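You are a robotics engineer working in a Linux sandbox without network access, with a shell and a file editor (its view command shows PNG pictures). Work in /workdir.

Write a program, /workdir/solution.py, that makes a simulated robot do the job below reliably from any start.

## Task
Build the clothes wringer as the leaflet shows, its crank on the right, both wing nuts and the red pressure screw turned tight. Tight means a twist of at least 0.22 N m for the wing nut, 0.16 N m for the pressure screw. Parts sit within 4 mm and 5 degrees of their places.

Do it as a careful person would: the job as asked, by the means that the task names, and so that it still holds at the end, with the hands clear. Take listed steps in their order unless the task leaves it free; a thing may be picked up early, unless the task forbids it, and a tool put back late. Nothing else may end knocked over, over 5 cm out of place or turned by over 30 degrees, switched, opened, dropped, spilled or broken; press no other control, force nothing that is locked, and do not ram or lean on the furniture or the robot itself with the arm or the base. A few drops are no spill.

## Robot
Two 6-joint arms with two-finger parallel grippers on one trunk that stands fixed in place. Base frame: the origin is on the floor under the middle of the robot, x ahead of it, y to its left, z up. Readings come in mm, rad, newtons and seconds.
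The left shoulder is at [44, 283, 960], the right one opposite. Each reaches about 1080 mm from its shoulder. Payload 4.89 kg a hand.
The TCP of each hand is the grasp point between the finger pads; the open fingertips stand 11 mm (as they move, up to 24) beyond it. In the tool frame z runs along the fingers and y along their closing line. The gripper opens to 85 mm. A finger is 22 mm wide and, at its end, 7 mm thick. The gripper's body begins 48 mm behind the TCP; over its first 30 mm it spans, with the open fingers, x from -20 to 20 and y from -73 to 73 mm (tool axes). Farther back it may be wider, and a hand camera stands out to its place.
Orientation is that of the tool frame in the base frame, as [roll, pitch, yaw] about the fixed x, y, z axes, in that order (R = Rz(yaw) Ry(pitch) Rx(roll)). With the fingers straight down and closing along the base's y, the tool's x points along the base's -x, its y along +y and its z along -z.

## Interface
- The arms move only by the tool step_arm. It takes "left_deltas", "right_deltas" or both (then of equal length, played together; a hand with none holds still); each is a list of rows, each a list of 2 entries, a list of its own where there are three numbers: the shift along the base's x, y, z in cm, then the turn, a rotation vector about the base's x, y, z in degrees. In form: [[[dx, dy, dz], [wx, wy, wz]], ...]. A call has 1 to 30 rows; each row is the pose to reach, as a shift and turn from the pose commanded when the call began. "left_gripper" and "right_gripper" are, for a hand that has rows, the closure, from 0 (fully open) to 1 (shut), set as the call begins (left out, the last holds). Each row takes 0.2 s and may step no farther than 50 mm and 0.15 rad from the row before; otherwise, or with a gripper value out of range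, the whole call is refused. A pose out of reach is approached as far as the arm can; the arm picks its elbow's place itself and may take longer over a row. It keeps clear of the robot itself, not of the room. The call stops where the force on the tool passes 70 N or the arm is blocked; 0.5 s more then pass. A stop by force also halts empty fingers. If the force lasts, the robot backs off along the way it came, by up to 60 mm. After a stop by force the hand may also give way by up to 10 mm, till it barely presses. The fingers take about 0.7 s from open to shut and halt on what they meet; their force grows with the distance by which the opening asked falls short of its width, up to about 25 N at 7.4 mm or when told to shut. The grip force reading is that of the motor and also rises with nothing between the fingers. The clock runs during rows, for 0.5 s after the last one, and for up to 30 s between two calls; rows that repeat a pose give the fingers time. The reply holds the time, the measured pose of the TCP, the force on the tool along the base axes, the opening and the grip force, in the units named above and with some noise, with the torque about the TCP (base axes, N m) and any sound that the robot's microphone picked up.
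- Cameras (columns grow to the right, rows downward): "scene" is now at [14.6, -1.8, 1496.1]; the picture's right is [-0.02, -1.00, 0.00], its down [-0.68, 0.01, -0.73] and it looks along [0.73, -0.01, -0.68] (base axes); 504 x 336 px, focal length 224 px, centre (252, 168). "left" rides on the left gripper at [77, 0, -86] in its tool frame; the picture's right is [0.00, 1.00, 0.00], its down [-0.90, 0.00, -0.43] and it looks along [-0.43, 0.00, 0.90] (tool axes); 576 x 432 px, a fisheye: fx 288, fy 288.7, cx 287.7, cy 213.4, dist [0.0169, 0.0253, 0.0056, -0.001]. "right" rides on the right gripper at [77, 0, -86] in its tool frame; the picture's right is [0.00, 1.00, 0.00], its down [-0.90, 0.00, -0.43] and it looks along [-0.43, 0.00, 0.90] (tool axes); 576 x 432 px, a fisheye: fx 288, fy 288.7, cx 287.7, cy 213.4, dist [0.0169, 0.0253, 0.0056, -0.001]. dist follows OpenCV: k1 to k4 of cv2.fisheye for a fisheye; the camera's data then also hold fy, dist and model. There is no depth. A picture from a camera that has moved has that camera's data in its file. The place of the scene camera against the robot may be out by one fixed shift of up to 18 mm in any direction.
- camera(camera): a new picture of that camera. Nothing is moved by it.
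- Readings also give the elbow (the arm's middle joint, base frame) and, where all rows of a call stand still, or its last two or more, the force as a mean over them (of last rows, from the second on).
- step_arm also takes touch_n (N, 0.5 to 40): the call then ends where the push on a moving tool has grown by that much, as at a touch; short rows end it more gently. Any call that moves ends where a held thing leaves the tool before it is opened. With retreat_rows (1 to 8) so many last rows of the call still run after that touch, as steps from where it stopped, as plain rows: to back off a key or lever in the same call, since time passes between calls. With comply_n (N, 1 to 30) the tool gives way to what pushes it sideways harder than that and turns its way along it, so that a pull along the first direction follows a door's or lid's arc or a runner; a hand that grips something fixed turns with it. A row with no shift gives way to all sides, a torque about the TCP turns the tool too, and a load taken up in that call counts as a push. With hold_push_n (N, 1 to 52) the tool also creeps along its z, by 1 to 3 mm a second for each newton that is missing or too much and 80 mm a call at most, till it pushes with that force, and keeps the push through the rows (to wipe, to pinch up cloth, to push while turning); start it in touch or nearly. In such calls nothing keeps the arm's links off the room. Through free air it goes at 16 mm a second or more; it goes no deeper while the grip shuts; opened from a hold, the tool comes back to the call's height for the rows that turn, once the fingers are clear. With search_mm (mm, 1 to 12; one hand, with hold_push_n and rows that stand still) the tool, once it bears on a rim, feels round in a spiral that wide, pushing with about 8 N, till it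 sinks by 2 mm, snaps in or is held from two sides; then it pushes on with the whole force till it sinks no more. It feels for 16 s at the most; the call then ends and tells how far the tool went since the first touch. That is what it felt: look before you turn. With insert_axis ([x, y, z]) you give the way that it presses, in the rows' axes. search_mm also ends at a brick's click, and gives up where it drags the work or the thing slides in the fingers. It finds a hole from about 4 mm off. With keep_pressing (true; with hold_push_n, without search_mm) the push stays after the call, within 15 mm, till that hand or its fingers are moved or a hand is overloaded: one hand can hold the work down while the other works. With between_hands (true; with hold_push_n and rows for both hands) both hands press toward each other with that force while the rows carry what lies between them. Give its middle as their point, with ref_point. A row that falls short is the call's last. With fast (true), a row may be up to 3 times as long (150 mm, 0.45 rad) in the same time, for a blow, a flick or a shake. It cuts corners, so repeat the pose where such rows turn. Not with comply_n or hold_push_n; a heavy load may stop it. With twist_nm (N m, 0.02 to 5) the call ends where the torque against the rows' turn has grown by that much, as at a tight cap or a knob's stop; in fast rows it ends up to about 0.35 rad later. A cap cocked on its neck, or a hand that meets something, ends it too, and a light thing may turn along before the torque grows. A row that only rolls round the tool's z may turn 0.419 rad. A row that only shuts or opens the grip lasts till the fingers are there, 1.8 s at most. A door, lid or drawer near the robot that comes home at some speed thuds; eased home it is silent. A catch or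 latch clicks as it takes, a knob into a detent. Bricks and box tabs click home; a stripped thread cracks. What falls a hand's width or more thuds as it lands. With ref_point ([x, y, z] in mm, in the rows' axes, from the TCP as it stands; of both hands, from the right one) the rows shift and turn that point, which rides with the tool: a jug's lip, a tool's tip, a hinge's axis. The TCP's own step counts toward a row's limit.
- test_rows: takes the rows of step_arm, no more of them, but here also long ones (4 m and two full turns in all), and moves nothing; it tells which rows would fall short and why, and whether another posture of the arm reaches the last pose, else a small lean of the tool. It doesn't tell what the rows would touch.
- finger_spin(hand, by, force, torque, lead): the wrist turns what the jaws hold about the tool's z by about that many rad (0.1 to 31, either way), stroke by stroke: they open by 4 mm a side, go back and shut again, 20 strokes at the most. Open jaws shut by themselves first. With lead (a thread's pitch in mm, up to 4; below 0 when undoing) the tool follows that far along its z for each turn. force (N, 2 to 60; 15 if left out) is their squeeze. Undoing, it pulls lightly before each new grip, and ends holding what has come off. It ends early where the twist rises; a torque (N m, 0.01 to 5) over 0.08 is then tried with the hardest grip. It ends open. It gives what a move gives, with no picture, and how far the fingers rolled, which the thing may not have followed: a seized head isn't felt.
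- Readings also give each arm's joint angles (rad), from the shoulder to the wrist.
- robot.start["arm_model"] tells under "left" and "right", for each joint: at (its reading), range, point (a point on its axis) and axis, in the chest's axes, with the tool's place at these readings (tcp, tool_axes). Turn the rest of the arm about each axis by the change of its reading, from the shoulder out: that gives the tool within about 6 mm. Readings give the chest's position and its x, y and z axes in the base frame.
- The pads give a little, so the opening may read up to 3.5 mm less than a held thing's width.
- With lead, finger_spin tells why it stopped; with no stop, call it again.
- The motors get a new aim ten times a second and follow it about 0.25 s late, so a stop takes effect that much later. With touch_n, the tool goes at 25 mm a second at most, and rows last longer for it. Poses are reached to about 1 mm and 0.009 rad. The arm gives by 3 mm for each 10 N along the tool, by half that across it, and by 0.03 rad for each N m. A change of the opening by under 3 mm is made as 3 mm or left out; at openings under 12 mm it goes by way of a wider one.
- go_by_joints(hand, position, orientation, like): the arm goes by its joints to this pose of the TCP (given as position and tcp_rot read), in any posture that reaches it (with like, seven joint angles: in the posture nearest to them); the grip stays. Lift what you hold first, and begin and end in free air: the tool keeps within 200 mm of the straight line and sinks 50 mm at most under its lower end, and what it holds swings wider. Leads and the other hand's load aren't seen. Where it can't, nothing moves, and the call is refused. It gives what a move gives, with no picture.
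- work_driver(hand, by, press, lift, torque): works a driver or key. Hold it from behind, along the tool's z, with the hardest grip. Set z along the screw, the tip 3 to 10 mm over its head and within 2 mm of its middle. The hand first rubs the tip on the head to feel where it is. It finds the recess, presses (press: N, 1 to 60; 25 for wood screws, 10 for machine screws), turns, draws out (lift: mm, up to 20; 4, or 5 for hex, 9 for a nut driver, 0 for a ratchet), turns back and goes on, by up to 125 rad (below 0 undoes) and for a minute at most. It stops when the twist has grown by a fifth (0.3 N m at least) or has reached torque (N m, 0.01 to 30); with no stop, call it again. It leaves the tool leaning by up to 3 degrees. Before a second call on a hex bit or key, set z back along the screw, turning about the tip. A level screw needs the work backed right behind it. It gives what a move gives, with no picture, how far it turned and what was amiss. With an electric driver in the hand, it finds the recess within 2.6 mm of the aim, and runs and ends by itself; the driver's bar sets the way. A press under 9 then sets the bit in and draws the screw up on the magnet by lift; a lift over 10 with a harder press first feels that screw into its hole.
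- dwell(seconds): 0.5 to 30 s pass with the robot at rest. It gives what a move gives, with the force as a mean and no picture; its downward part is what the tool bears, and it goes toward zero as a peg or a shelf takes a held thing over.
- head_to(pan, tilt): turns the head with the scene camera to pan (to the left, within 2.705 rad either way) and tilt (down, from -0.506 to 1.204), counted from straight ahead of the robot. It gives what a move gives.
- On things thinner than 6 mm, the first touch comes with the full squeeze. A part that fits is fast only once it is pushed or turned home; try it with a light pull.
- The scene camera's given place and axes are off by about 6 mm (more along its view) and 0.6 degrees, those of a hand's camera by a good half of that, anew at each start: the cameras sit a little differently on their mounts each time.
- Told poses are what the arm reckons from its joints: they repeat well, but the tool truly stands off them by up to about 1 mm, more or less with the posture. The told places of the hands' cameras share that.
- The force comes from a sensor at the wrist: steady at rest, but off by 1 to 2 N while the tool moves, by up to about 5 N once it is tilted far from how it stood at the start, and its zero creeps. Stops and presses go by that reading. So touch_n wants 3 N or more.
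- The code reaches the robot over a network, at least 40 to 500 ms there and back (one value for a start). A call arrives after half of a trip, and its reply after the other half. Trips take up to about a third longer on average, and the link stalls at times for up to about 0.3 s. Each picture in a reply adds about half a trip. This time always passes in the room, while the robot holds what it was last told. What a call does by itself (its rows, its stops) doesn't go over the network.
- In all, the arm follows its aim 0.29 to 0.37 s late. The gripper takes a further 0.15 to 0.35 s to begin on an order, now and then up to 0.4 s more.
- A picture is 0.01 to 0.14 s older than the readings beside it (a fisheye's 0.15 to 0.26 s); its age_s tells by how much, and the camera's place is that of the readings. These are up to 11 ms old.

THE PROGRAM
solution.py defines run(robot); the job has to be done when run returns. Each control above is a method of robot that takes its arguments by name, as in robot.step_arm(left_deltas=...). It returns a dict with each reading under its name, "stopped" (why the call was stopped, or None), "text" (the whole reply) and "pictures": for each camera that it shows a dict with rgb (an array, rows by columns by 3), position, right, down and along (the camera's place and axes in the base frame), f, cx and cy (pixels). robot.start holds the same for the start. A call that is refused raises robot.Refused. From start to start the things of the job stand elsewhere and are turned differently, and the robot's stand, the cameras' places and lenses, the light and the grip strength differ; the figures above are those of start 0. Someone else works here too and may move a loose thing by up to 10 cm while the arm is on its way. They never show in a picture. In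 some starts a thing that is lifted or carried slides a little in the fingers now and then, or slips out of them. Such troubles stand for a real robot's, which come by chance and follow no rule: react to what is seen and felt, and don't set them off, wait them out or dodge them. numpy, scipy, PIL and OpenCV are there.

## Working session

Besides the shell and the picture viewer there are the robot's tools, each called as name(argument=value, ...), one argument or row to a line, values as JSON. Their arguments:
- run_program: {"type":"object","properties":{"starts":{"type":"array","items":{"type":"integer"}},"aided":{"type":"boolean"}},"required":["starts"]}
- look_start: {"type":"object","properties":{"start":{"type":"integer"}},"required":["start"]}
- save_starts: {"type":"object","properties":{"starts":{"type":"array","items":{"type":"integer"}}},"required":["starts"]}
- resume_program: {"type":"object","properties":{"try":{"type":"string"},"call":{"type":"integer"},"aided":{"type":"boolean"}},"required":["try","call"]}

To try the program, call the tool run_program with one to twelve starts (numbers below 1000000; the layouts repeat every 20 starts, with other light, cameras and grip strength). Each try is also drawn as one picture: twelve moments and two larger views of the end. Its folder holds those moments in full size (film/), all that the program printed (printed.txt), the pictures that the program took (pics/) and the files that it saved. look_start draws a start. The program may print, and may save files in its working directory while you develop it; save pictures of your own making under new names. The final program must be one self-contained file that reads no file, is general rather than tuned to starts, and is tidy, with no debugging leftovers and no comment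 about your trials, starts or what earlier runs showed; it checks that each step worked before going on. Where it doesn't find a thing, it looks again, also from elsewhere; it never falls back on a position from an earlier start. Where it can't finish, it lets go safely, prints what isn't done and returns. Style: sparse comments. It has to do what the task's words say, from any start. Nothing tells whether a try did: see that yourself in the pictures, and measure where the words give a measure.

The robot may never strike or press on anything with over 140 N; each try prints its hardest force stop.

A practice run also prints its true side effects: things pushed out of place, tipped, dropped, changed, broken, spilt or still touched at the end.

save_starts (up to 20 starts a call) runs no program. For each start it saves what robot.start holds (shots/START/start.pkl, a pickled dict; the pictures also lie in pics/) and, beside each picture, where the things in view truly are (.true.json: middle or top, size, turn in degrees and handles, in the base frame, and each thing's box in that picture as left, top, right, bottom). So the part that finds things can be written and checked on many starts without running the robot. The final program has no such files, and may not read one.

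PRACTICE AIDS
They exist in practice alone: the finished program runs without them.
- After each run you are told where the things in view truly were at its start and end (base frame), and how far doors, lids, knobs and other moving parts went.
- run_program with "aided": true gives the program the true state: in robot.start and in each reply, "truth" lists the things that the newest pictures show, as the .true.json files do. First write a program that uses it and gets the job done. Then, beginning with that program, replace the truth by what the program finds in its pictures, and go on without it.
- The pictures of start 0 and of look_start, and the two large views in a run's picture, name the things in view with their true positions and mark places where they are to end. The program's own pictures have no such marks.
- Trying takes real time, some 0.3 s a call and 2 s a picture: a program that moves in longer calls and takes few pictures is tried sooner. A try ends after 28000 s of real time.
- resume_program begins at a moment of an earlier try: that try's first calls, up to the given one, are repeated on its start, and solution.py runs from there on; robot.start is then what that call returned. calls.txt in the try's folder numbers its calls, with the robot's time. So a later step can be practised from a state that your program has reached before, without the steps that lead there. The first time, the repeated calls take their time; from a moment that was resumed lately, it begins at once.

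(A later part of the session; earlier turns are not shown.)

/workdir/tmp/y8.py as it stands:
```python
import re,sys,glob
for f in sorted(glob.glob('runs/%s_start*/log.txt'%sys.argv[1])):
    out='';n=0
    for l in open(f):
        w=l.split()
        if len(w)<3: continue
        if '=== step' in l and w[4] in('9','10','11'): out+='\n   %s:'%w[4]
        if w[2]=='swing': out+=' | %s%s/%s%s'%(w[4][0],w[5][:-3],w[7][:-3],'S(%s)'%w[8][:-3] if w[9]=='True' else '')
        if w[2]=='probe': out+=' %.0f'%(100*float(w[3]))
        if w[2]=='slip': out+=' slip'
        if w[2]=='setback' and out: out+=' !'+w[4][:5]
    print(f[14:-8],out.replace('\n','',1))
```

run_program(
  starts=[104,105,122,123,124,125,126,129,133,135,137,138],
)

```text
start 104: the program ran to its end; ended at 3830 s after 1727 calls; force stops 0; side effects: none; picture: runs/029_start104/film.png
truly, at the start (base frame, mm): wringer frame middle [947.0, -57.0, 855.0], turned -90.0 degrees; drip pan middle [861.0, 294.0, 756.0], turned 0.0 degrees; wooden bearing middle [789.0, 40.0, 760.0], turned -159.0 degrees; brass bearing middle [815.0, -213.0, 763.0], turned 0.0 degrees; wooden bearing middle [786.0, -119.0, 760.0], turned 52.0 degrees; brass bearing middle [838.0, -100.0, 763.0], turned 75.0 degrees; crank roller middle [893.0, -289.0, 771.0], turned 0.0 degrees; plain roller middle [861.0, 216.0, 771.0], turned 0.0 degrees; leaf spring middle [858.0, -333.0, 761.0], turned 0.0 degrees; top bar middle [887.0, 139.0, 766.0], turned 174.0 degrees; feed board middle [926.0, -440.0, 764.0], turned 168.0 degrees; wing nut middle [714.0, -11.0, 748.0], turned 164.0 degrees; wing nut middle [711.0, -79.0, 748.0], turned -24.0 degrees; pressure screw middle [695.0, -166.0, 749.0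], turned 60.0 degrees
truly, at the end (base frame, mm): wringer frame middle [947.0, -57.0, 855.0], turned -90.0 degrees; drip pan middle [949.0, -57.0, 778.0], turned -90.0 degrees; wooden bearing middle [948.0, 52.0, 830.0], turned -90.0 degrees; brass bearing middle [948.0, -168.0, 882.0], turned -90.0 degrees; wooden bearing middle [948.0, -167.0, 830.0], turned 90.0 degrees; brass bearing middle [947.0, 52.0, 882.0], turned 90.0 degrees; crank roller middle [943.0, -86.0, 809.0], turned -90.0 degrees; plain roller middle [947.0, -58.0, 873.0], turned -90.0 degrees; leaf spring middle [947.0, -58.0, 908.0], turned 90.0 degrees; top bar middle [948.0, -57.0, 939.0], turned 90.0 degrees; feed board middle [901.0, -57.0, 855.0], turned -90.0 degrees; wing nut middle [933.0, 53.0, 959.0], turned 7.0 degrees; wing nut middle [962.0, -167.0, 959.0], turned 20.0 degrees; pressure screw middle [948.0, -57.0, 948.0], turned 59.0 degrees
truly, parts that move: red mailer left inner wall turns from 90 (shut) to 0 (open) degrees: 0 at the start, 0 to 0 on the way, 0 at the end; red mailer left wall top turns from 90 (shut) to 0 (open) degrees: 0 at the start, 0 to 0 on the way, 0 at the end; red mailer left outer wall turns from 90 (shut) to 0 (open) degrees: -0 at the start, -0 to -0 on the way, -0 at the end; red mailer left front ear turns from 90 (shut) to 0 (open) degrees: -0 at the start, -0 to -0 on the way, -0 at the end; red mailer left back ear turns from 90 (shut) to 0 (open) degrees: 0 at the start, 0 to 0 on the way, 0 at the end
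The drip pan is in place.
The wooden bearing is in place.
The wooden bearing is in place.
The crank roller is in place.
The plain roller is in place.
The brass bearing is in place.
The brass bearing is in place.
The leaf spring is in place.
The top bar is in place.
The wing nut is in place and has borne a twist of 0.31 N m or more.
The wing nut is in place and has borne a twist of 0.30 N m or more.
Trying again: the part slipped out of the fingers.
The pressure screw is in place and has borne a twist of 1.15 N m or more.
The feed board is in place.
reached step 13 time 3829.7 setbacks 1

start 105: the program ran to its end; ended at 4038 s after 2077 calls; force stops 0; side effects: none; picture: runs/029_start105/film.png
truly, at the start (base frame, mm): wringer frame middle [985.0, -140.0, 855.0], turned -91.0 degrees; drip pan middle [890.0, 215.0, 756.0], turned -5.0 degrees; wooden bearing middle [847.0, -52.0, 760.0], turned 106.0 degrees; brass bearing middle [765.0, -40.0, 763.0], turned 65.0 degrees; wooden bearing middle [848.0, -240.0, 760.0], turned -161.0 degrees; brass bearing middle [776.0, -293.0, 763.0], turned 0.0 degrees; crank roller middle [923.0, -370.0, 771.0], turned -1.0 degrees; plain roller middle [907.0, 136.0, 771.0], turned -1.0 degrees; leaf spring middle [888.0, -412.0, 761.0], turned -1.0 degrees; top bar middle [847.0, 77.0, 766.0], turned 1.0 degrees; feed board middle [891.0, -509.0, 766.0], turned 172.0 degrees; wing nut middle [857.0, -133.0, 755.0], turned -1.0 degrees; wing nut middle [804.0, -175.0, 759.0], turned -1.0 degrees; pressure screw middle [749.0, -213.0, 753.0], turned -1.0 degrees
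truly, at the end (base frame, mm): wringer frame middle [983.0, -141.0, 855.0], turned -92.0 degrees; drip pan middle [984.0, -139.0, 778.0], turned -92.0 degrees; wooden bearing middle [988.0, -31.0, 830.0], turned 88.0 degrees; brass bearing middle [987.0, -31.0, 882.0], turned 88.0 degrees; wooden bearing middle [981.0, -250.0, 830.0], turned 88.0 degrees; brass bearing middle [981.0, -251.0, 882.0], turned 88.0 degrees; crank roller middle [978.0, -169.0, 809.0], turned -92.0 degrees; plain roller middle [984.0, -141.0, 873.0], turned -91.0 degrees; leaf spring middle [983.0, -141.0, 908.0], turned 88.0 degrees; top bar middle [983.0, -140.0, 939.0], turned 88.0 degrees; feed board middle [938.0, -139.0, 855.0], turned -91.0 degrees; wing nut middle [996.0, -251.0, 959.0], turned -113.0 degrees; pressure screw middle [983.0, -140.0, 948.0], turned 73.0 degrees
truly, parts that move: red mailer left inner wall turns from 90 (shut) to 0 (open) degrees: 0 at the start, 0 to 0 on the way, 0 at the end; red mailer left wall top turns from 90 (shut) to 0 (open) degrees: 0 at the start, 0 to 0 on the way, 0 at the end; red mailer left outer wall turns from 90 (shut) to 0 (open) degrees: -0 at the start, -0 to -0 on the way, -0 at the end
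The drip pan is in place.
The wooden bearing is in place.
The wooden bearing is in place.
The crank roller is in place.
The plain roller is in place.
The brass bearing is in place.
The brass bearing is in place.
The leaf spring is in place.
The top bar is in place.
The wing nut is in place and has borne a twist of 0.38 N m or more.
The wing nut is in place and has borne a twist of 0.41 N m or more.
The pressure screw is in place and has borne a twist of 0.79 N m or more.
The feed board is in place.
reached step 13 time 4037.7 setbacks 0

start 122: the program ran to its end; ended at 3216 s after 1346 calls; force stops 0; side effects: none; picture: runs/029_start122/film.png
truly, at the start (base frame, mm): wringer frame middle [785.0, 92.0, 855.0], turned -91.0 degrees; drip pan middle [706.0, 445.0, 756.0], turned -1.0 degrees; wooden bearing middle [547.0, 230.0, 755.0], turned -145.0 degrees; brass bearing middle [686.0, 138.0, 763.0], turned 167.0 degrees; wooden bearing middle [603.0, 174.0, 760.0], turned -96.0 degrees; brass bearing middle [611.0, 57.0, 763.0], turned -173.0 degrees; crank roller middle [726.0, -139.0, 771.0], turned -1.0 degrees; plain roller middle [705.0, 367.0, 771.0], turned -1.0 degrees; leaf spring middle [691.0, -182.0, 761.0], turned -1.0 degrees; top bar middle [699.0, 288.0, 766.0], turned -1.0 degrees; feed board middle [672.0, -300.0, 761.0], turned 13.0 degrees; wing nut middle [623.0, 117.0, 755.0], turned 66.0 degrees; wing nut middle [545.0, 64.0, 747.0], turned 35.0 degrees; pressure screw middle [669.0, 36.0, 758.0], turned 63.0 degrees; wringer parts board middle [725.0, 93.0, 764.0], turned -91.0 degrees
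truly, at the end (base frame, mm): wringer frame middle [786.0, 92.0, 855.0], turned -91.0 degrees; drip pan middle [786.0, 92.0, 778.0], turned 89.0 degrees; wooden bearing middle [784.0, -18.0, 830.0], turned -91.0 degrees; brass bearing middle [789.0, 202.0, 882.0], turned 89.0 degrees; wooden bearing middle [788.0, 202.0, 830.0], turned -91.0 degrees; brass bearing middle [785.0, -18.0, 882.0], turned 89.0 degrees; crank roller middle [780.0, 63.0, 810.0], turned -91.0 degrees; plain roller middle [788.0, 92.0, 873.0], turned 89.0 degrees; leaf spring middle [787.0, 91.0, 908.0], turned 89.0 degrees; top bar middle [787.0, 91.0, 939.0], turned 89.0 degrees; feed board middle [740.0, 93.0, 855.0], turned -91.0 degrees; wing nut middle [774.0, 202.0, 959.0], turned 28.0 degrees; wing nut middle [799.0, -19.0, 959.0], turned 66.0 degrees; pressure screw middle [787.0, 91.0, 948.0], turned 74.0 degrees; red mailer left front ear middle [605.0, -491.0, 741.0], turned to -0.0 degrees (shut 90.0, open 0.0); red mailer left wall top middle [690.0, -443.0, 741.0], turned to 0.0 degrees (shut 90.0, open 0.0)
truly, parts that move: red mailer left inner wall turns from 90 (shut) to 0 (open) degrees: 0 at the start, 0 to 0 on the way, 0 at the end; red mailer left front ear turns from 90 (shut) to 0 (open) degrees: -0 at the start, -0 to -0 on the way, -0 at the end; red mailer left wall top turns from 90 (shut) to 0 (open) degrees: 0 at the start, 0 to 0 on the way, 0 at the end; red mailer left outer wall turns from 90 (shut) to 0 (open) degrees: -0 at the start, -0 to -0 on the way, -0 at the end; red mailer front wall turns from 90 (shut) to 0 (open) degrees: 0 at the start, 0 to 0 on the way, 0 at the end
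Trying again: the part slipped out of the fingers.
The drip pan is in place.
The wooden bearing is in place.
The wooden bearing is in place.
The crank roller is in place.
The plain roller is in place.
The brass bearing is in place.
The brass bearing is in place.
The leaf spring is in place.
The top bar is in place.
The wing nut is in place and has borne a twist of 0.34 N m or more.
The wing nut is in place and has borne a twist of 0.47 N m or more.
The pressure screw is in place and has borne a twist of 0.45 N m or more.
The feed board is in place.
reached step 13 time 3215.6 setbacks 1

start 123: the program ran to its end; ended at 3121 s after 1495 calls; force stops 0; side effects: none; picture: runs/029_start123/film.png
truly, at the start (base frame, mm): wringer frame middle [835.0, 40.0, 855.0], turned -90.0 degrees; drip pan middle [783.0, 425.0, 756.0], turned -19.0 degrees; wooden bearing middle [591.0, 211.0, 751.0], turned -110.0 degrees; brass bearing middle [711.0, -90.0, 763.0], turned 77.0 degrees; wooden bearing middle [711.0, -26.0, 760.0], turned 72.0 degrees; brass bearing middle [660.0, 151.0, 763.0], turned 142.0 degrees; crank roller middle [779.0, -192.0, 771.0], turned 0.0 degrees; plain roller middle [750.0, 314.0, 771.0], turned 0.0 degrees; leaf spring middle [745.0, -235.0, 761.0], turned 0.0 degrees; top bar middle [816.0, 231.0, 766.0], turned 1.0 degrees; feed board middle [704.0, -330.0, 766.0], turned -158.0 degrees; wing nut middle [730.0, 84.0, 755.0], turned -122.0 degrees; wing nut middle [674.0, 40.0, 755.0], turned -80.0 degrees; pressure screw middle [624.0, -110.0, 758.0], turned 13.0 degrees; wringer parts board middle [775.0, 40.0, 764.0], turned -90.0 degrees; red mailer left inner wall middle [740.0, -458.0, 741.0], turned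 to 0.0 degrees (shut 90.0, open 0.0)
truly, at the end (base frame, mm): wringer frame middle [835.0, 40.0, 855.0], turned -90.0 degrees; drip pan middle [835.0, 40.0, 778.0], turned -90.0 degrees; wooden bearing middle [835.0, -70.0, 830.0], turned -90.0 degrees; brass bearing middle [836.0, -70.0, 882.0], turned 90.0 degrees; wooden bearing middle [836.0, 149.0, 830.0], turned 90.0 degrees; brass bearing middle [837.0, 150.0, 882.0], turned 90.0 degrees; crank roller middle [830.0, 10.0, 810.0], turned -90.0 degrees; plain roller middle [837.0, 40.0, 873.0], turned -90.0 degrees; leaf spring middle [836.0, 40.0, 908.0], turned -90.0 degrees; top bar middle [835.0, 40.0, 939.0], turned -90.0 degrees; feed board middle [790.0, 39.0, 855.0], turned -90.0 degrees; wing nut middle [822.0, 150.0, 959.0], turned 71.0 degrees; wing nut middle [850.0, -70.0, 959.0], turned 68.0 degrees; pressure screw middle [835.0, 40.0, 948.0], turned 75.0 degrees; red mailer left front ear middle [655.0, -541.0, 741.0], turned to -0.0 degrees (shut 90.0, open 0.0); red mailer left inner wall middle [740.0, -458.0, 741.0], turned to 0.0 degrees (shut 90.0, open 0.0)
truly, parts that move: red mailer left inner wall turns from 90 (shut) to 0 (open) degrees: 0 at the start, 0 to 0 on the way, 0 at the end; red mailer left front ear turns from 90 (shut) to 0 (open) degrees: -0 at the start, -0 to -0 on the way, -0 at the end; red mailer left wall top turns from 90 (shut) to 0 (open) degrees: 0 at the start, 0 to 0 on the way, 0 at the end; red mailer left outer wall turns from 90 (shut) to 0 (open) degrees: -0 at the start, -0 to -0 on the way, -0 at the end
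The drip pan is in place.
The wooden bearing is in place.
The wooden bearing is in place.
The crank roller is in place.
The plain roller is in place.
The brass bearing is in place.
The brass bearing is in place.
The leaf spring is in place.
The top bar is in place.
The wing nut is in place and has borne a twist of 0.31 N m or more.
The wing nut is in place and has borne a twist of 0.31 N m or more.
The pressure screw is in place and has borne a twist of 0.39 N m or more.
The feed board is in place.
reached step 13 time 3121.1 setbacks 0

start 124: the program ran to its end; ended at 3590 s after 1722 calls; force stops 0; side effects: none; picture: runs/029_start124/film.png
truly, at the start (base frame, mm): wringer frame middle [947.0, -58.0, 855.0], turned -90.0 degrees; drip pan middle [861.0, 294.0, 756.0], turned 0.0 degrees; wooden bearing middle [789.0, 40.0, 760.0], turned -159.0 degrees; brass bearing middle [815.0, -213.0, 763.0], turned 0.0 degrees; wooden bearing middle [786.0, -119.0, 760.0], turned 52.0 degrees; brass bearing middle [838.0, -100.0, 763.0], turned 75.0 degrees; crank roller middle [892.0, -289.0, 771.0], turned 0.0 degrees; plain roller middle [861.0, 216.0, 771.0], turned 0.0 degrees; leaf spring middle [858.0, -333.0, 761.0], turned 0.0 degrees; top bar middle [887.0, 139.0, 766.0], turned 174.0 degrees; feed board middle [926.0, -440.0, 764.0], turned 168.0 degrees; wing nut middle [714.0, -12.0, 748.0], turned 164.0 degrees; wing nut middle [711.0, -80.0, 748.0], turned -24.0 degrees; pressure screw middle [695.0, -166.0, 749.0], turned 60.0 degrees
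truly, at the end (base frame, mm): wringer frame middle [949.0, -59.0, 855.0], turned -89.0 degrees; drip pan middle [950.0, -60.0, 778.0], turned -90.0 degrees; wooden bearing middle [949.0, 52.0, 830.0], turned -89.0 degrees; brass bearing middle [951.0, -168.0, 882.0], turned -89.0 degrees; wooden bearing middle [951.0, -168.0, 830.0], turned 91.0 degrees; brass bearing middle [949.0, 51.0, 882.0], turned 91.0 degrees; crank roller middle [945.0, -88.0, 810.0], turned -89.0 degrees; plain roller middle [951.0, -58.0, 873.0], turned 91.0 degrees; leaf spring middle [951.0, -58.0, 908.0], turned 91.0 degrees; top bar middle [950.0, -58.0, 939.0], turned -89.0 degrees; feed board middle [903.0, -58.0, 855.0], turned -89.0 degrees; wing nut middle [934.0, 51.0, 959.0], turned 23.0 degrees; wing nut middle [966.0, -168.0, 959.0], turned 73.0 degrees; pressure screw middle [950.0, -58.0, 948.0], turned 76.0 degrees
truly, parts that move: red mailer left inner wall turns from 90 (shut) to 0 (open) degrees: 0 at the start, 0 to 0 on the way, 0 at the end; red mailer left wall top turns from 90 (shut) to 0 (open) degrees: 0 at the start, 0 to 0 on the way, 0 at the end; red mailer left outer wall turns from 90 (shut) to 0 (open) degrees: -0 at the start, -0 to -0 on the way, -0 at the end
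The drip pan is in place.
The wooden bearing is in place.
The wooden bearing is in place.
The crank roller is in place.
The plain roller is in place.
The brass bearing is in place.
The brass bearing is in place.
The leaf spring is in place.
The top bar is in place.
The wing nut is in place and has borne a twist of 0.48 N m or more.
The wing nut is in place and has borne a twist of 0.37 N m or more.
The pressure screw is in place and has borne a twist of 0.67 N m or more.
The feed board is in place.
reached step 13 time 3589.6 setbacks 0

start 125: the program ran to its end; ended at 5221 s after 2454 calls; force stops 0; side effects: none; picture: runs/029_start125/film.png
truly, at the start (base frame, mm): wringer frame middle [985.0, -140.0, 855.0], turned -91.0 degrees; drip pan middle [890.0, 215.0, 756.0], turned -5.0 degrees; wooden bearing middle [847.0, -52.0, 760.0], turned 106.0 degrees; brass bearing middle [765.0, -40.0, 763.0], turned 65.0 degrees; wooden bearing middle [848.0, -240.0, 760.0], turned -161.0 degrees; brass bearing middle [776.0, -293.0, 763.0], turned 0.0 degrees; crank roller middle [923.0, -370.0, 771.0], turned -1.0 degrees; plain roller middle [907.0, 136.0, 771.0], turned -1.0 degrees; leaf spring middle [888.0, -412.0, 761.0], turned -1.0 degrees; top bar middle [847.0, 77.0, 766.0], turned 1.0 degrees; feed board middle [891.0, -509.0, 766.0], turned 172.0 degrees; wing nut middle [804.0, -175.0, 759.0], turned -1.0 degrees; pressure screw middle [749.0, -213.0, 753.0], turned -1.0 degrees
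truly, at the end (base frame, mm): wringer frame middle [985.0, -141.0, 855.0], turned -92.0 degrees; drip pan middle [985.0, -141.0, 778.0], turned -92.0 degrees; brass bearing middle [989.0, -31.0, 882.0], turned 88.0 degrees; brass bearing middle [983.0, -251.0, 882.0], turned -92.0 degrees; crank roller middle [981.0, -170.0, 809.0], turned -92.0 degrees; plain roller middle [985.0, -141.0, 873.0], turned -92.0 degrees; leaf spring middle [986.0, -141.0, 908.0], turned 88.0 degrees; top bar middle [987.0, -141.0, 939.0], turned 88.0 degrees; feed board middle [940.0, -139.0, 855.0], turned -91.0 degrees; wing nut middle [975.0, -30.0, 959.0], turned 43.0 degrees; wing nut middle [998.0, -251.0, 959.0], turned -164.0 degrees; pressure screw middle [987.0, -141.0, 948.0], turned 103.0 degrees
truly, parts that move: red mailer left inner wall turns from 90 (shut) to 0 (open) degrees: 0 at the start, 0 to 0 on the way, 0 at the end; red mailer left wall top turns from 90 (shut) to 0 (open) degrees: 0 at the start, 0 to 0 on the way, 0 at the end; red mailer left outer wall turns from 90 (shut) to 0 (open) degrees: -0 at the start, -0 to -0 on the way, -0 at the end; red mailer left front ear turns from 90 (shut) to 0 (open) degrees: -0 at the start, -0 to -0 on the way, -0 at the end
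The drip pan is in place.
The wooden bearing is in place.
The wooden bearing is in place.
The crank roller is in place.
The plain roller is in place.
The brass bearing is in place.
The brass bearing is in place.
The leaf spring is in place.
The top bar is in place.
The wing nut is in place and has borne a twist of 0.49 N m or more.
The wing nut is in place and has borne a twist of 0.44 N m or more.
The pressure screw is in place and has borne a twist of 0.63 N m or more.
The feed board is in place.
reached step 13 time 5221.0 setbacks 0

start 126: the program ran to its end; ended at 3426 s after 1452 calls; force stops 0; side effects: none; picture: runs/029_start126/film.png
truly, at the start (base frame, mm): wringer frame middle [841.0, -11.0, 855.0], turned -89.0 degrees; drip pan middle [753.0, 373.0, 756.0], turned -20.0 degrees; wooden bearing middle [664.0, 75.0, 760.0], turned -133.0 degrees; brass bearing middle [629.0, -121.0, 763.0], turned -52.0 degrees; wooden bearing middle [700.0, 20.0, 760.0], turned 10.0 degrees; brass bearing middle [592.0, 79.0, 754.0], turned -120.0 degrees; crank roller middle [788.0, -243.0, 771.0], turned 1.0 degrees; plain roller middle [753.0, 262.0, 771.0], turned 1.0 degrees; leaf spring middle [754.0, -287.0, 761.0], turned 1.0 degrees; top bar middle [749.0, 183.0, 766.0], turned 1.0 degrees; feed board middle [755.0, -362.0, 766.0], turned 1.0 degrees; wing nut middle [610.0, 4.0, 748.0], turned 132.0 degrees; wing nut middle [734.0, -66.0, 755.0], turned -105.0 degrees; pressure screw middle [670.0, -165.0, 758.0], turned -20.0 degrees; red mailer left inner wall middle [740.0, -508.0, 741.0], turned to 0.0 degrees (shut 90.0, open 0.0); red mailer left wall top middle [740.0, -543.0, 741.0], turned to 0.0 degrees (shut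 90.0, open 0.0)
truly, at the end (base frame, mm): wringer frame middle [841.0, -11.0, 855.0], turned -90.0 degrees; drip pan middle [842.0, -10.0, 778.0], turned 90.0 degrees; wooden bearing middle [843.0, -120.0, 830.0], turned -90.0 degrees; brass bearing middle [842.0, -121.0, 882.0], turned -90.0 degrees; wooden bearing middle [842.0, 100.0, 830.0], turned -90.0 degrees; brass bearing middle [841.0, 99.0, 882.0], turned -90.0 degrees; crank roller middle [837.0, -40.0, 809.0], turned -90.0 degrees; plain roller middle [841.0, -10.0, 873.0], turned -90.0 degrees; leaf spring middle [841.0, -10.0, 908.0], turned -90.0 degrees; top bar middle [842.0, -11.0, 939.0], turned 90.0 degrees; feed board middle [795.0, -11.0, 855.0], turned -90.0 degrees; wing nut middle [857.0, -121.0, 959.0], turned 78.0 degrees; wing nut middle [827.0, 99.0, 959.0], turned 41.0 degrees; pressure screw middle [842.0, -11.0, 948.0], turned 106.0 degrees; red mailer left front ear middle [655.0, -591.0, 741.0], turned to -0.0 degrees (shut 90.0, open 0.0); red mailer left inner wall middle [740.0, -508.0, 741.0], turned to 0.0 degrees (shut 90.0, open 0.0)
truly, parts that move: red mailer left inner wall turns from 90 (shut) to 0 (open) degrees: 0 at the start, 0 to 0 on the way, 0 at the end; red mailer left wall top turns from 90 (shut) to 0 (open) degrees: 0 at the start, 0 to 0 on the way, 0 at the end; red mailer left front ear turns from 90 (shut) to 0 (open) degrees: -0 at the start, -0 to -0 on the way, -0 at the end; red mailer left outer wall turns from 90 (shut) to 0 (open) degrees: -0 at the start, -0 to -0 on the way, -0 at the end
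The drip pan is in place.
The wooden bearing is in place.
The wooden bearing is in place.
The crank roller is in place.
The plain roller is in place.
The brass bearing is in place.
The brass bearing is in place.
The leaf spring is in place.
The top bar is in place.
The wing nut is in place and has borne a twist of 0.29 N m or more.
The wing nut is in place and has borne a twist of 0.29 N m or more.
The pressure screw is in place and has borne a twist of 0.40 N m or more.
The feed board is in place.
reached step 13 time 3425.8 setbacks 0

start 129: the program ran to its end; ended at 3261 s after 1358 calls; force stops 0; side effects: none; picture: runs/029_start129/film.png
truly, at the start (base frame, mm): wringer frame middle [789.0, 12.0, 855.0], turned -90.0 degrees; drip pan middle [785.0, 361.0, 756.0], turned 5.0 degrees; wooden bearing middle [659.0, -41.0, 760.0], turned -142.0 degrees; brass bearing middle [616.0, 83.0, 763.0], turned 32.0 degrees; wooden bearing middle [596.0, 132.0, 760.0], turned -30.0 degrees; brass bearing middle [542.0, -113.0, 754.0], turned -78.0 degrees; crank roller middle [733.0, -219.0, 771.0], turned 0.0 degrees; plain roller middle [704.0, 286.0, 771.0], turned 0.0 degrees; leaf spring middle [699.0, -263.0, 761.0], turned 0.0 degrees; top bar middle [703.0, 223.0, 766.0], turned -177.0 degrees; feed board middle [643.0, -325.0, 766.0], turned 4.0 degrees; wing nut middle [571.0, 39.0, 755.0], turned -101.0 degrees; wing nut middle [577.0, -59.0, 755.0], turned -11.0 degrees; pressure screw middle [609.0, -98.0, 780.0], turned 0.0 degrees; red mailer left inner wall middle [690.0, -458.0, 741.0], turned to 0.0 degrees (shut 90.0, open 0.0); red mailer left wall top middle [690.0, -493.0, 741.0], turned to 0.0 degrees (shut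 90.0, open 0.0)
truly, at the end (base frame, mm): wringer frame middle [789.0, 12.0, 855.0], turned -90.0 degrees; drip pan middle [790.0, 12.0, 778.0], turned 89.0 degrees; wooden bearing middle [789.0, -98.0, 830.0], turned -90.0 degrees; brass bearing middle [791.0, 122.0, 882.0], turned 90.0 degrees; wooden bearing middle [790.0, 122.0, 830.0], turned -90.0 degrees; brass bearing middle [790.0, -98.0, 882.0], turned -90.0 degrees; crank roller middle [784.0, -18.0, 810.0], turned -90.0 degrees; plain roller middle [791.0, 12.0, 873.0], turned -90.0 degrees; leaf spring middle [791.0, 12.0, 908.0], turned -90.0 degrees; top bar middle [790.0, 11.0, 939.0], turned 90.0 degrees; feed board middle [744.0, 13.0, 855.0], turned -90.0 degrees; wing nut middle [776.0, 122.0, 959.0], turned 70.0 degrees; wing nut middle [804.0, -98.0, 959.0], turned 71.0 degrees; pressure screw middle [790.0, 11.0, 948.0], turned 151.0 degrees; red mailer left front ear middle [605.0, -541.0, 741.0], turned to -0.0 degrees (shut 90.0, open 0.0); red mailer left inner wall middle [690.0, -458.0, 741.0], turned to 0.0 degrees (shut 90.0, open 0.0)
truly, parts that move: red mailer left inner wall turns from 90 (shut) to 0 (open) degrees: 0 at the start, 0 to 0 on the way, 0 at the end; red mailer left wall top turns from 90 (shut) to 0 (open) degrees: 0 at the start, 0 to 0 on the way, 0 at the end; red mailer left front ear turns from 90 (shut) to 0 (open) degrees: -0 at the start, -0 to -0 on the way, -0 at the end; red mailer left outer wall turns from 90 (shut) to 0 (open) degrees: -0 at the start, -0 to -0 on the way, -0 at the end
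The drip pan is in place.
The wooden bearing is in place.
The wooden bearing is in place.
The crank roller is in place.
The plain roller is in place.
The brass bearing is in place.
The brass bearing is in place.
The leaf spring is in place.
The top bar is in place.
The wing nut is in place and has borne a twist of 0.36 N m or more.
The wing nut is in place and has borne a twist of 0.48 N m or more.
The pressure screw is in place and has borne a twist of 0.70 N m or more.
The feed board is in place.
reached step 13 time 3261.4 setbacks 0

start 133: the program ran to its end; ended at 3203 s after 1383 calls; force stops 0; side effects: none; picture: runs/029_start133/film.png
truly, at the start (base frame, mm): wringer frame middle [889.0, 6.0, 855.0], turned -90.0 degrees; drip pan middle [828.0, 389.0, 756.0], turned -15.0 degrees; wooden bearing middle [729.0, 122.0, 760.0], turned -9.0 degrees; brass bearing middle [643.0, -24.0, 754.0], turned -140.0 degrees; wooden bearing middle [771.0, 25.0, 760.0], turned -130.0 degrees; brass bearing middle [768.0, -46.0, 763.0], turned -15.0 degrees; crank roller middle [832.0, -225.0, 771.0], turned 0.0 degrees; plain roller middle [806.0, 281.0, 771.0], turned 0.0 degrees; leaf spring middle [797.0, -268.0, 761.0], turned 0.0 degrees; top bar middle [800.0, 202.0, 766.0], turned 0.0 degrees; feed board middle [802.0, -384.0, 760.0], turned 3.0 degrees; wing nut middle [703.0, 57.0, 755.0], turned 114.0 degrees; wing nut middle [698.0, -58.0, 755.0], turned -23.0 degrees; pressure screw middle [763.0, -135.0, 758.0], turned -166.0 degrees; wringer parts board middle [829.0, 7.0, 764.0], turned -90.0 degrees
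truly, at the end (base frame, mm): wringer frame middle [890.0, 6.0, 855.0], turned -90.0 degrees; drip pan middle [891.0, 6.0, 778.0], turned 89.0 degrees; brass bearing middle [890.0, -104.0, 882.0], turned 90.0 degrees; wooden bearing middle [892.0, 117.0, 830.0], turned -90.0 degrees; brass bearing middle [891.0, 116.0, 882.0], turned 90.0 degrees; crank roller middle [886.0, -25.0, 809.0], turned -90.0 degrees; plain roller middle [890.0, 6.0, 873.0], turned 90.0 degrees; leaf spring middle [891.0, 6.0, 908.0], turned 90.0 degrees; top bar middle [890.0, 6.0, 939.0], turned 90.0 degrees; feed board middle [844.0, 7.0, 855.0], turned -91.0 degrees; wing nut middle [877.0, 116.0, 959.0], turned -6.0 degrees; wing nut middle [905.0, -104.0, 959.0], turned 97.0 degrees; pressure screw middle [890.0, 6.0, 948.0], turned 74.0 degrees; red mailer left front ear middle [705.0, -591.0, 741.0], turned to -0.0 degrees (shut 90.0, open 0.0)
truly, parts that move: red mailer left front ear turns from 90 (shut) to 0 (open) degrees: -0 at the start, -0 to -0 on the way, -0 at the end; red mailer left inner wall turns from 90 (shut) to 0 (open) degrees: 0 at the start, 0 to 0 on the way, 0 at the end; red mailer left wall top turns from 90 (shut) to 0 (open) degrees: 0 at the start, 0 to 0 on the way, 0 at the end; red mailer left outer wall turns from 90 (shut) to 0 (open) degrees: -0 at the start, -0 to -0 on the way, -0 at the end; red mailer left back ear turns from 90 (shut) to 0 (open) degrees: 0 at the start, 0 to 0 on the way, 0 at the end
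The drip pan is in place.
The wooden bearing is in place.
The wooden bearing is in place.
The crank roller is in place.
The plain roller is in place.
The brass bearing is in place.
The brass bearing is in place.
The leaf spring is in place.
The top bar is in place.
The wing nut is in place and has borne a twist of 0.44 N m or more.
The wing nut is in place and has borne a twist of 0.40 N m or more.
The pressure screw is in place and has borne a twist of 0.36 N m or more.
The feed board is in place.
reached step 13 time 3203.1 setbacks 0

start 135: the program ran to its end; ended at 3233 s after 1397 calls; force stops 0; side effects: none; picture: runs/029_start135/film.png
truly, at the start (base frame, mm): wringer frame middle [785.0, 40.0, 855.0], turned -90.0 degrees; drip pan middle [728.0, 393.0, 756.0], turned 179.0 degrees; wooden bearing middle [570.0, 159.0, 760.0], turned -81.0 degrees; brass bearing middle [622.0, -107.0, 763.0], turned 1.0 degrees; wooden bearing middle [543.0, 34.0, 751.0], turned 64.0 degrees; brass bearing middle [537.0, -115.0, 754.0], turned 92.0 degrees; crank roller middle [729.0, -192.0, 771.0], turned 0.0 degrees; plain roller middle [700.0, 314.0, 771.0], turned 0.0 degrees; leaf spring middle [678.0, -271.0, 761.0], turned -177.0 degrees; top bar middle [695.0, 235.0, 766.0], turned 0.0 degrees; feed board middle [687.0, -377.0, 750.0], turned 180.0 degrees; wing nut middle [631.0, 60.0, 755.0], turned -30.0 degrees; wing nut middle [605.0, 0.0, 759.0], turned 0.0 degrees; pressure screw middle [569.0, -57.0, 758.0], turned 169.0 degrees; wringer parts board middle [725.0, 40.0, 764.0], turned -90.0 degrees
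truly, at the end (base frame, mm): wringer frame middle [785.0, 40.0, 855.0], turned -90.0 degrees; drip pan middle [786.0, 40.0, 778.0], turned 89.0 degrees; wooden bearing middle [787.0, 150.0, 830.0], turned -90.0 degrees; brass bearing middle [786.0, 150.0, 882.0], turned 90.0 degrees; wooden bearing middle [786.0, -71.0, 830.0], turned 90.0 degrees; brass bearing middle [785.0, -70.0, 882.0], turned 90.0 degrees; crank roller middle [781.0, 9.0, 809.0], turned -90.0 degrees; plain roller middle [786.0, 40.0, 873.0], turned 90.0 degrees; leaf spring middle [785.0, 39.0, 908.0], turned 90.0 degrees; top bar middle [786.0, 40.0, 939.0], turned 90.0 degrees; feed board middle [740.0, 41.0, 855.0], turned -90.0 degrees; wing nut middle [772.0, 150.0, 959.0], turned 19.0 degrees; pressure screw middle [786.0, 40.0, 948.0], turned 44.0 degrees; red mailer left front ear middle [605.0, -541.0, 741.0], turned to -0.0 degrees (shut 90.0, open 0.0); red mailer left inner wall middle [690.0, -458.0, 741.0], turned to 0.0 degrees (shut 90.0, open 0.0); red mailer left wall top middle [690.0, -493.0, 741.0], turned to 0.0 degrees (shut 90.0, open 0.0)
truly, parts that move: red mailer left inner wall turns from 90 (shut) to 0 (open) degrees: 0 at the start, 0 to 0 on the way, 0 at the end; red mailer left front ear turns from 90 (shut) to 0 (open) degrees: -0 at the start, -0 to -0 on the way, -0 at the end; red mailer left wall top turns from 90 (shut) to 0 (open) degrees: 0 at the start, 0 to 0 on the way, 0 at the end
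The drip pan is in place.
The wooden bearing is in place.
The wooden bearing is in place.
The crank roller is in place.
The plain roller is in place.
The brass bearing is in place.
The brass bearing is in place.
The leaf spring is in place.
The top bar is in place.
The wing nut is in place and has borne a twist of 0.40 N m or more.
The wing nut is in place and has borne a twist of 0.27 N m or more.
The pressure screw is in place and has borne a twist of 0.57 N m or more.
The feed board is in place.
reached step 13 time 3233.0 setbacks 0

start 137: the program ran to its end; ended at 3070 s after 1397 calls; force stops 0; side effects: none; picture: runs/029_start137/film.png
truly, at the start (base frame, mm): wringer frame middle [839.0, -72.0, 855.0], turned -90.0 degrees; drip pan middle [755.0, 280.0, 756.0], turned 0.0 degrees; wooden bearing middle [593.0, 93.0, 751.0], turned 22.0 degrees; brass bearing middle [589.0, -89.0, 753.0], turned -169.0 degrees; wooden bearing middle [597.0, 13.0, 755.0], turned -149.0 degrees; brass bearing middle [654.0, -142.0, 763.0], turned 156.0 degrees; crank roller middle [783.0, -304.0, 771.0], turned 0.0 degrees; plain roller middle [755.0, 202.0, 771.0], turned 0.0 degrees; leaf spring middle [748.0, -347.0, 761.0], turned 0.0 degrees; top bar middle [750.0, 123.0, 766.0], turned 0.0 degrees; feed board middle [748.0, -422.0, 766.0], turned 0.0 degrees; wing nut middle [721.0, -12.0, 755.0], turned 26.0 degrees; wing nut middle [708.0, -73.0, 755.0], turned 174.0 degrees; pressure screw middle [653.0, -215.0, 758.0], turned -84.0 degrees; wringer parts board middle [779.0, -72.0, 764.0], turned -90.0 degrees
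truly, at the end (base frame, mm): wringer frame middle [839.0, -72.0, 855.0], turned -90.0 degrees; drip pan middle [841.0, -73.0, 778.0], turned 90.0 degrees; wooden bearing middle [839.0, -183.0, 830.0], turned 90.0 degrees; brass bearing middle [840.0, -182.0, 882.0], turned 90.0 degrees; wooden bearing middle [841.0, 38.0, 830.0], turned 90.0 degrees; brass bearing middle [841.0, 38.0, 882.0], turned -90.0 degrees; crank roller middle [834.0, -101.0, 810.0], turned -90.0 degrees; plain roller middle [841.0, -71.0, 873.0], turned 90.0 degrees; leaf spring middle [841.0, -71.0, 908.0], turned 90.0 degrees; top bar middle [841.0, -71.0, 939.0], turned 90.0 degrees; feed board middle [794.0, -71.0, 855.0], turned -90.0 degrees; wing nut middle [827.0, 38.0, 959.0], turned 34.0 degrees; wing nut middle [854.0, -182.0, 959.0], turned 56.0 degrees; pressure screw middle [841.0, -71.0, 948.0], turned 105.0 degrees; red mailer left front ear middle [655.0, -641.0, 741.0], turned to -0.0 degrees (shut 90.0, open 0.0); red mailer left inner wall middle [740.0, -558.0, 741.0], turned to 0.0 degrees (shut 90.0, open 0.0)
truly, parts that move: red mailer left front ear turns from 90 (shut) to 0 (open) degrees: -0 at the start, -0 to -0 on the way, -0 at the end; red mailer left inner wall turns from 90 (shut) to 0 (open) degrees: 0 at the start, 0 to 0 on the way, 0 at the end; red mailer left outer wall turns from 90 (shut) to 0 (open) degrees: -0 at the start, -0 to -0 on the way, -0 at the end; red mailer left wall top turns from 90 (shut) to 0 (open) degrees: 0 at the start, 0 to 0 on the way, 0 at the end
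The drip pan is in place.
The wooden bearing is in place.
The wooden bearing is in place.
The crank roller is in place.
The plain roller is in place.
The brass bearing is in place.
The brass bearing is in place.
The leaf spring is in place.
The top bar is in place.
Trying again: the fingers missed the part.
The wing nut is in place and has borne a twist of 0.35 N m or more.
The wing nut is in place and has borne a twist of 0.34 N m or more.
The pressure screw is in place and has borne a twist of 0.43 N m or more.
The feed board is in place.
reached step 13 time 3069.9 setbacks 1

start 138: the program ran to its end; ended at 3798 s after 1477 calls; force stops 0; side effects: none; picture: runs/029_start138/film.png
truly, at the start (base frame, mm): wringer frame middle [841.0, 43.0, 855.0], turned -90.0 degrees; drip pan middle [712.0, 432.0, 756.0], turned 19.0 degrees; wooden bearing middle [664.0, 139.0, 760.0], turned 138.0 degrees; brass bearing middle [593.0, 11.0, 754.0], turned -68.0 degrees; wooden bearing middle [602.0, 83.0, 755.0], turned 135.0 degrees; brass bearing middle [592.0, -179.0, 754.0], turned -122.0 degrees; crank roller middle [785.0, -189.0, 771.0], turned 0.0 degrees; plain roller middle [756.0, 317.0, 771.0], turned 0.0 degrees; leaf spring middle [751.0, -232.0, 761.0], turned 0.0 degrees; top bar middle [751.0, 238.0, 766.0], turned 0.0 degrees; feed board middle [675.0, -359.0, 759.0], turned 147.0 degrees; wing nut middle [720.0, 51.0, 755.0], turned -90.0 degrees; wing nut middle [669.0, -28.0, 755.0], turned -75.0 degrees; pressure screw middle [720.0, -69.0, 758.0], turned -69.0 degrees
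truly, at the end (base frame, mm): wringer frame middle [840.0, 43.0, 855.0], turned -90.0 degrees; drip pan middle [841.0, 43.0, 778.0], turned 89.0 degrees; wooden bearing middle [843.0, 153.0, 830.0], turned 90.0 degrees; brass bearing middle [842.0, 153.0, 882.0], turned -90.0 degrees; wooden bearing middle [841.0, -68.0, 830.0], turned 90.0 degrees; brass bearing middle [840.0, -67.0, 882.0], turned -90.0 degrees; crank roller middle [836.0, 14.0, 809.0], turned -90.0 degrees; plain roller middle [841.0, 44.0, 873.0], turned -90.0 degrees; leaf spring middle [841.0, 43.0, 908.0], turned -90.0 degrees; top bar middle [842.0, 42.0, 939.0], turned -90.0 degrees; feed board middle [795.0, 44.0, 855.0], turned -90.0 degrees; wing nut middle [828.0, 153.0, 959.0], turned 42.0 degrees; wing nut middle [855.0, -67.0, 959.0], turned 98.0 degrees; pressure screw middle [842.0, 42.0, 948.0], turned 106.0 degrees; red mailer left front ear middle [655.0, -541.0, 742.0], turned to -0.0 degrees (shut 90.0, open 0.0); red mailer left inner wall middle [740.0, -458.0, 741.0], turned to 0.0 degrees (shut 90.0, open 0.0)
truly, parts that move: red mailer left inner wall turns from 90 (shut) to 0 (open) degrees: 0 at the start, 0 to 0 on the way, 0 at the end; red mailer left front ear turns from 90 (shut) to 0 (open) degrees: -0 at the start, -0 to -0 on the way, -0 at the end; red mailer left wall top turns from 90 (shut) to 0 (open) degrees: 0 at the start, 0 to 0 on the way, -0 at the end; red mailer left back ear turns from 90 (shut) to 0 (open) degrees: 0 at the start, 0 to 0 on the way, 0 at the end; red mailer left outer wall turns from 90 (shut) to 0 (open) degrees: -0 at the start, -0 to -0 on the way, -0 at the end
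The drip pan is in place.
The wooden bearing is in place.
The wooden bearing is in place.
The crank roller is in place.
The plain roller is in place.
The brass bearing is in place.
The brass bearing is in place.
The leaf spring is in place.
The top bar is in place.
The wing nut is in place and has borne a twist of 0.39 N m or more.
The wing nut is in place and has borne a twist of 0.38 N m or more.
The pressure screw is in place and has borne a twist of 0.54 N m or more.
The feed board is in place.
reached step 13 time 3798.2 setbacks 0
```

```bash
cd /workdir; grep "setback\|FAILED\|lost\|no room\|short" runs/029_start*/log.txt | cut -c1-190; echo; grep -h "reply" runs/029_start*/log.txt | grep -i "crack\|thud\|click\|knock\|heard" | sed 's/^[0-9]* [0-9]*s//' | cut -c1-160 | sort | uniq -c | sort -rn | head; python3 tmp/y8.py 029 | cut -c1-200 | head -60
```

```text
runs/029_start104/log.txt:68 183s no room
runs/029_start104/log.txt:1387 3052s setback the part slipped out of the fingers T
runs/029_start104/log.txt:1388 3054s lost pressure screw (-160.3 -110.2 133.4)
runs/029_start122/log.txt:41 119s setback the part slipped out of the fingers T
runs/029_start122/log.txt:42 120s lost drip pan (-86.4 352.3 60.6)
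runs/029_start137/log.txt:389 863s setback the fingers missed the part T

104    9: | l30/90 2 2 6 3 6 3 2 0 1 3 3 -1 6 7 14 | l30/52S(31) 2 -6 -9 -5 -3 | l30/90 17 | l30/52S(29) 31 13 15 13 14 | l30/52S(26) 39 16 12 11 11 | l30/52S(27) 46
   10: | r30/90 slip | r45/52S(77) 3 3 5 1 | r30/90 22 | r30/52S(27) -9 -7 4 -6 2 | r30/90 36 | r45/52S(24) 45
   11: !part | r60/90 0 1 6 11 | r30/52S(20) 130
105    9: | r60/90 1 0 4 1 0 4 3 2 -2 -0 7 3 4 3 2 3 2 3 5 3 slip | l60/52S(31) -0 4 -2 | r60/90 6 -3 slip | l60/52S(23) 2 4 2 | r60/90 11 | r45/52S(31) -6 -3 1 11 5 | r45/52S(30) 53
   10: | r45/90 3 1 1 1 3 3 1 3 2 2 2 2 3 -2 6 -1 5 -0 3 -4 slip | r45/52S(30) 3 4 4 | r45/90 -1 2 -1 slip | r45/52S(30) 6 6 8 13 7 | r30/52S(32) 56
   11: | r45/90 1 -1 0 1 3 -1 3 4 2 2 1 4 7 -1 -1 2 1 -2 3 2 2 3 3 2 -2 3 3 11 | r45/52S(23) 3 -3 2 8 6 | r45/90 -11 -17 -6 -5 -9 -6 -4 -29 29 | r30/52S(21) 94
122    9: | l0/180 15 | l0/52S(30) 11 6 8 6 9 | l0/180 28 | l0/52S(32) 49
   10: | r0/180 11 | r0/52S(30) 12 4 -1 2 7 | r0/180 26 | r0/52S(29) 39 16 10 6 12 | r0/52S(30) 62
   11: | l0/180 17 | l0/52S(22) 12 3 3 2 2 | l0/180 60
123    9: | l0/180 11 | l0/52S(28) 6 6 -6 -5 7 | l0/180 29 | l0/52S(28) 46
   10: | r15/90 5 9 0 slip | r15/52S(30) 12 0 -7 4 -5 | r15/90 9 -4 32 | r15/52S(30) 46
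   11: | l15/90 22 | r15/52S(19) 10 9 5 4 5 | l15/90 -3 -2 -2 -1 -0 -0 -2 -1 0 2 -1 36 | r15/52S(15) 54
124    9: | l30/90 13 | l30/52S(32) 4 -7 -2 2 -1 | l30/90 15 | l30/52S(30) 63
   10: | r30/90 3 4 2 3 3 4 7 6 6 3 2 8 3 3 4 3 2 3 5 -1 2 5 5 17 | r30/52S(34) 52
   11: | r45/90 4 5 5 3 3 1 2 4 -0 1 -2 5 1 1 5 3 0 3 6 2 6 4 4 2 2 29 | r30/52S(22) 82
125    9: | r60/90 1 -1 slip | r60/52S(51) 7 -1 1 | r60/90 3 2 7 3 -3 0 0 -1 1 1 1 6 -1 3 slip | l60/30S(16) 1 3 | r60/90 12 | r45/52S(29) 1 1 3 | r60/90 4 -3 1 1 -2 slip | r60/52S(70) 2 slip | r60/52
   10: | r45/90 4 5 1 2 3 10 | r30/52S(32) -2 2 5 | r45/90 6 1 3 1 1 -3 2 4 4 slip | r45/52S(31) 0 2 2 | r45/90 -3 -3 2 slip | r45/52S(37) 2 5 -0 | r45/90 1 -1 3 17 | r45/52S(28) 39 7 5 6 5 | r45/90 1
   11: | r45/90 4 7 1 1 6 -2 2 8 4 3 8 -2 -1 10 10 | r45/52S(16) 8 9 3 | r45/90 3 4 1 1 9 3 22 | r60/52S(32) 78
126    9: | l0/180 11 | l0/52S(31) 12 -6 1 15 -2 | l0/52S(27) 37 10 3 7 2 | l0/180 21 | l0/52S(28) 44
   10: | r0/180 10 14 | r0/52S(34) 9 3 2 -2 -1 | r0/180 26 | r0/52S(30) 38 15 13 14 11 | r0/52S(31) 44
   11: | l15/90 16 | r30/52S(19) 2 2 4 2 0 | l15/90 55
129    9: | l0/180 12 | l0/52S(30) -3 -6 -9 3 1 | l0/180 26 | l0/52S(30) 44 36
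   10: | r0/180 7 13 | r0/52S(34) 13 -4 3 2 -0 | r0/180 15 | r0/52S(34) 37 18 12 4 13 | r0/52S(32) 63
   11: | r0/180 20 | l0/52S(15) 15 10 11 7 5 | r0/180 85
133    9: | l15/90 14 | l15/52S(28) 9 11 -3 -7 9 | l15/90 35 | l15/52S(30) 59
   10: | r15/90 17 | r30/52S(33) 39 -4 -0 0 -3 | r15/90 6 slip | r30/52S(30) 55
   11: | r30/90 4 51
135    9: | l0/180 9 14 | l0/52S(34) 7 12 4 7 5 | l0/180 25 | l0/52S(30) 20 17 6 13 9 | l0/52S(31) 55
   10: | r0/180 12 | r0/52S(28) 10 -2 7 6 6 | r0/180 25 | r0/52S(29) 16 11 9 7 6 | r0/180 18 | r0/52S(28) 42
   11: | l0/180 24 | l0/52S(15) 16 11 7 5 6 | l0/180 72
137    9: !finge | l0/180 10 | l0/52S(29) 5 9 -12 -10 -10 | l0/180 4 12 | l0/52S(32) 50
   10: | r0/180 6 13 | r0/52S(30) -1 1 -6 -2 -8 | r0/180 18 | r0/52S(34) 42 19 8 8 -2 | r0/180 2 13 | r0/52S(25) 49
   11: | r0/180 18 | r0/52S(20) 7 3 1 2 2 | r0/180 58
138    9: | l0/180 11 | l0/52S(33) 8 -9 -7 -10 -4 | l0/180 25 | l0/52S(29) 43 2 2 6 -0 | l0/180 33 | l0/52S(34) 54
   10: | r15/90 8 9 8 9 2 slip | r15/52S(30) -8 -11 3 2 -0 | r15/90 21 | r15/52S(31) 53
   11: | l15/90 27 | r30/52S(19) 2 -1 2 1 1 | l15/90 69
```

```bash
cd /workdir && python3 - <<'E'
import glob,re,collections
d=collections.defaultdict(list); w=collections.defaultdict(list); c=collections.defaultdict(list)
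for f in sorted(glob.glob('runs/029_start*/log.txt')):
    kind=None
    for l in open(f):
        if len(l)>600: continue
        m=re.search(r' plan ([a-z ]+?) (seat|hand|board|aside)',l)
        if m: kind=m.group(1)
        m=re.search(r'descend (-?[\d.]+) (-?[\d.]+)',l)
        if m: d[kind].append(float(m.group(1))); w[kind].append(float(m.group(2)))
        m=re.search(r'confirm ([\d.]+) ([\d.]+) \(([\d.]+) ([\d.]+)\)',l)
        if m: c[kind].append((float(m.group(1)),float(m.group(3)),float(m.group(4))))
for k,v in d.items(): print(k,len(v),sorted(round(x,1) for x in v)[-8:],'w',min(w[k]),max(w[k]),'conf sup',min(x[0] for x in c[k]),'mm',sorted(x[1] for x in c[k])[-3:],'deg',sorted(x[2] for x in c[k])[-3:])
E
grep -h " press " runs/029_start*/log.txt | cut -c1-100; grep -h "stock" runs/029_start*/log.txt | cut -c1-140
```

```text
drip pan 12 [0.8, 0.8, 0.9, 1.2, 1.2, 1.4, 2.3, 3.6] w 0.4 0.6 conf sup 0.72 mm [2.3, 2.8, 3.0] deg [1.1, 1.2, 1.2]
wooden bearing 28 [-0.8, -0.3, -0.2, -0.0, 7.3, 88.7, 91.9, 95.2] w -0.1 0.5 conf sup 0.43 mm [2.4, 2.4, 2.5] deg [2.0, 2.1, 2.4]
crank roller 12 [-0.8, -0.8, -0.7, -0.6, -0.6, -0.5, -0.4, -0.3] w -0.4 0.0 conf sup 0.58 mm [1.8, 1.9, 2.2] deg [0.5, 0.6, 0.7]
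plain roller 12 [-1.1, -1.0, -1.0, -1.0, -1.0, -0.9, -0.8, -0.7] w -0.4 0.0 conf sup 0.41 mm [2.9, 3.0, 3.1] deg [0.4, 0.4, 1.8]
brass bearing 24 [-0.4, -0.3, -0.3, -0.3, -0.1, -0.1, -0.0, 0.2] w 0.0 0.5 conf sup 0.49 mm [1.7, 2.0, 3.7] deg [3.5, 3.8, 4.9]
leaf spring 12 [-0.7, -0.7, -0.5, -0.4, -0.3, -0.2, -0.1, -0.1] w 0.0 0.1 conf sup 0.5 mm [1.1, 1.2, 1.2] deg [1.5, 1.8, 2.3]
top bar 12 [0.4, 0.4, 0.4, 0.4, 0.4, 0.5, 0.7, 0.9] w 0.0 0.1 conf sup 0.63 mm [1.3, 1.3, 1.5] deg [0.5, 0.8, 1.0]
wing nut 25 [-0.8, -0.8, -0.5, -0.5, -0.4, 0.3, 0.5, 5.2] w 0.0 0.3 conf sup 0.44 mm [1.2, 1.3, 1.6] deg [3.0, 3.0, 3.2]
pressure screw 12 [-1.1, -1.1, -1.1, -1.0, -0.9, -0.8, -0.4, 0.5] w 0.0 0.4 conf sup 0.38 mm [1.1, 1.2, 1.7] deg [3.0, 3.3, 3.3]
feed 12 [-0.1, 0.2, 0.4, 0.7, 0.9, 1.3, 1.4, 1.9] w -0.9 1.2 conf sup 0.31 mm [1.8, 2.5, 2.5] deg [1.2, 1.3, 2.5]
1725 3823s press 1.35 left 30.16 (0.1 -1.8 0.4)
2075 4032s press 2.06 right 30.20 (-1.1 -1.1 2.3)
1344 3210s press 2.60 left 29.84 (0.2 -0.4 2.0)
1493 3114s press 1.57 left 30.15 (-0.1 -0.8 -0.4)
1720 3583s press 2.04 left 30.07 (-0.8 1.3 1.2)
2452 5215s press 1.35 right 29.99 (-0.7 0.1 3.0)
1450 3420s press 1.17 left 29.95 (2.1 0.3 1.1)
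1356 3256s press 1.79 left 30.19 (1.9 0.7 2.1)
1381 3197s press 1.62 left 30.27 (-0.3 -0.1 -0.5)
1395 3227s press 1.42 left 30.24 (0.2 -0.2 1.1)
1395 3064s press 3.04 left 30.05 (-0.5 -2.4 0.5)
1475 3790s press 2.20 left 30.06 (6.8 -0.7 -0.2)
1402 3090s stock pressure screw (1.2) ((-287.8 -147.8 -0.1)) T
27 56s stock wooden bearing (0.9 0.5) ((-184.2 79.8 -4.2) (-153.2 -22.5 2.5)) T
56 153s stock drip pan (1.2) ((-85.5 355.1 -4.4)) T
232 558s stock brass bearing (1.2 1.3) ((-125.9 0.7 -0.5) (-247.1 -125.6 -11.0)) T
```

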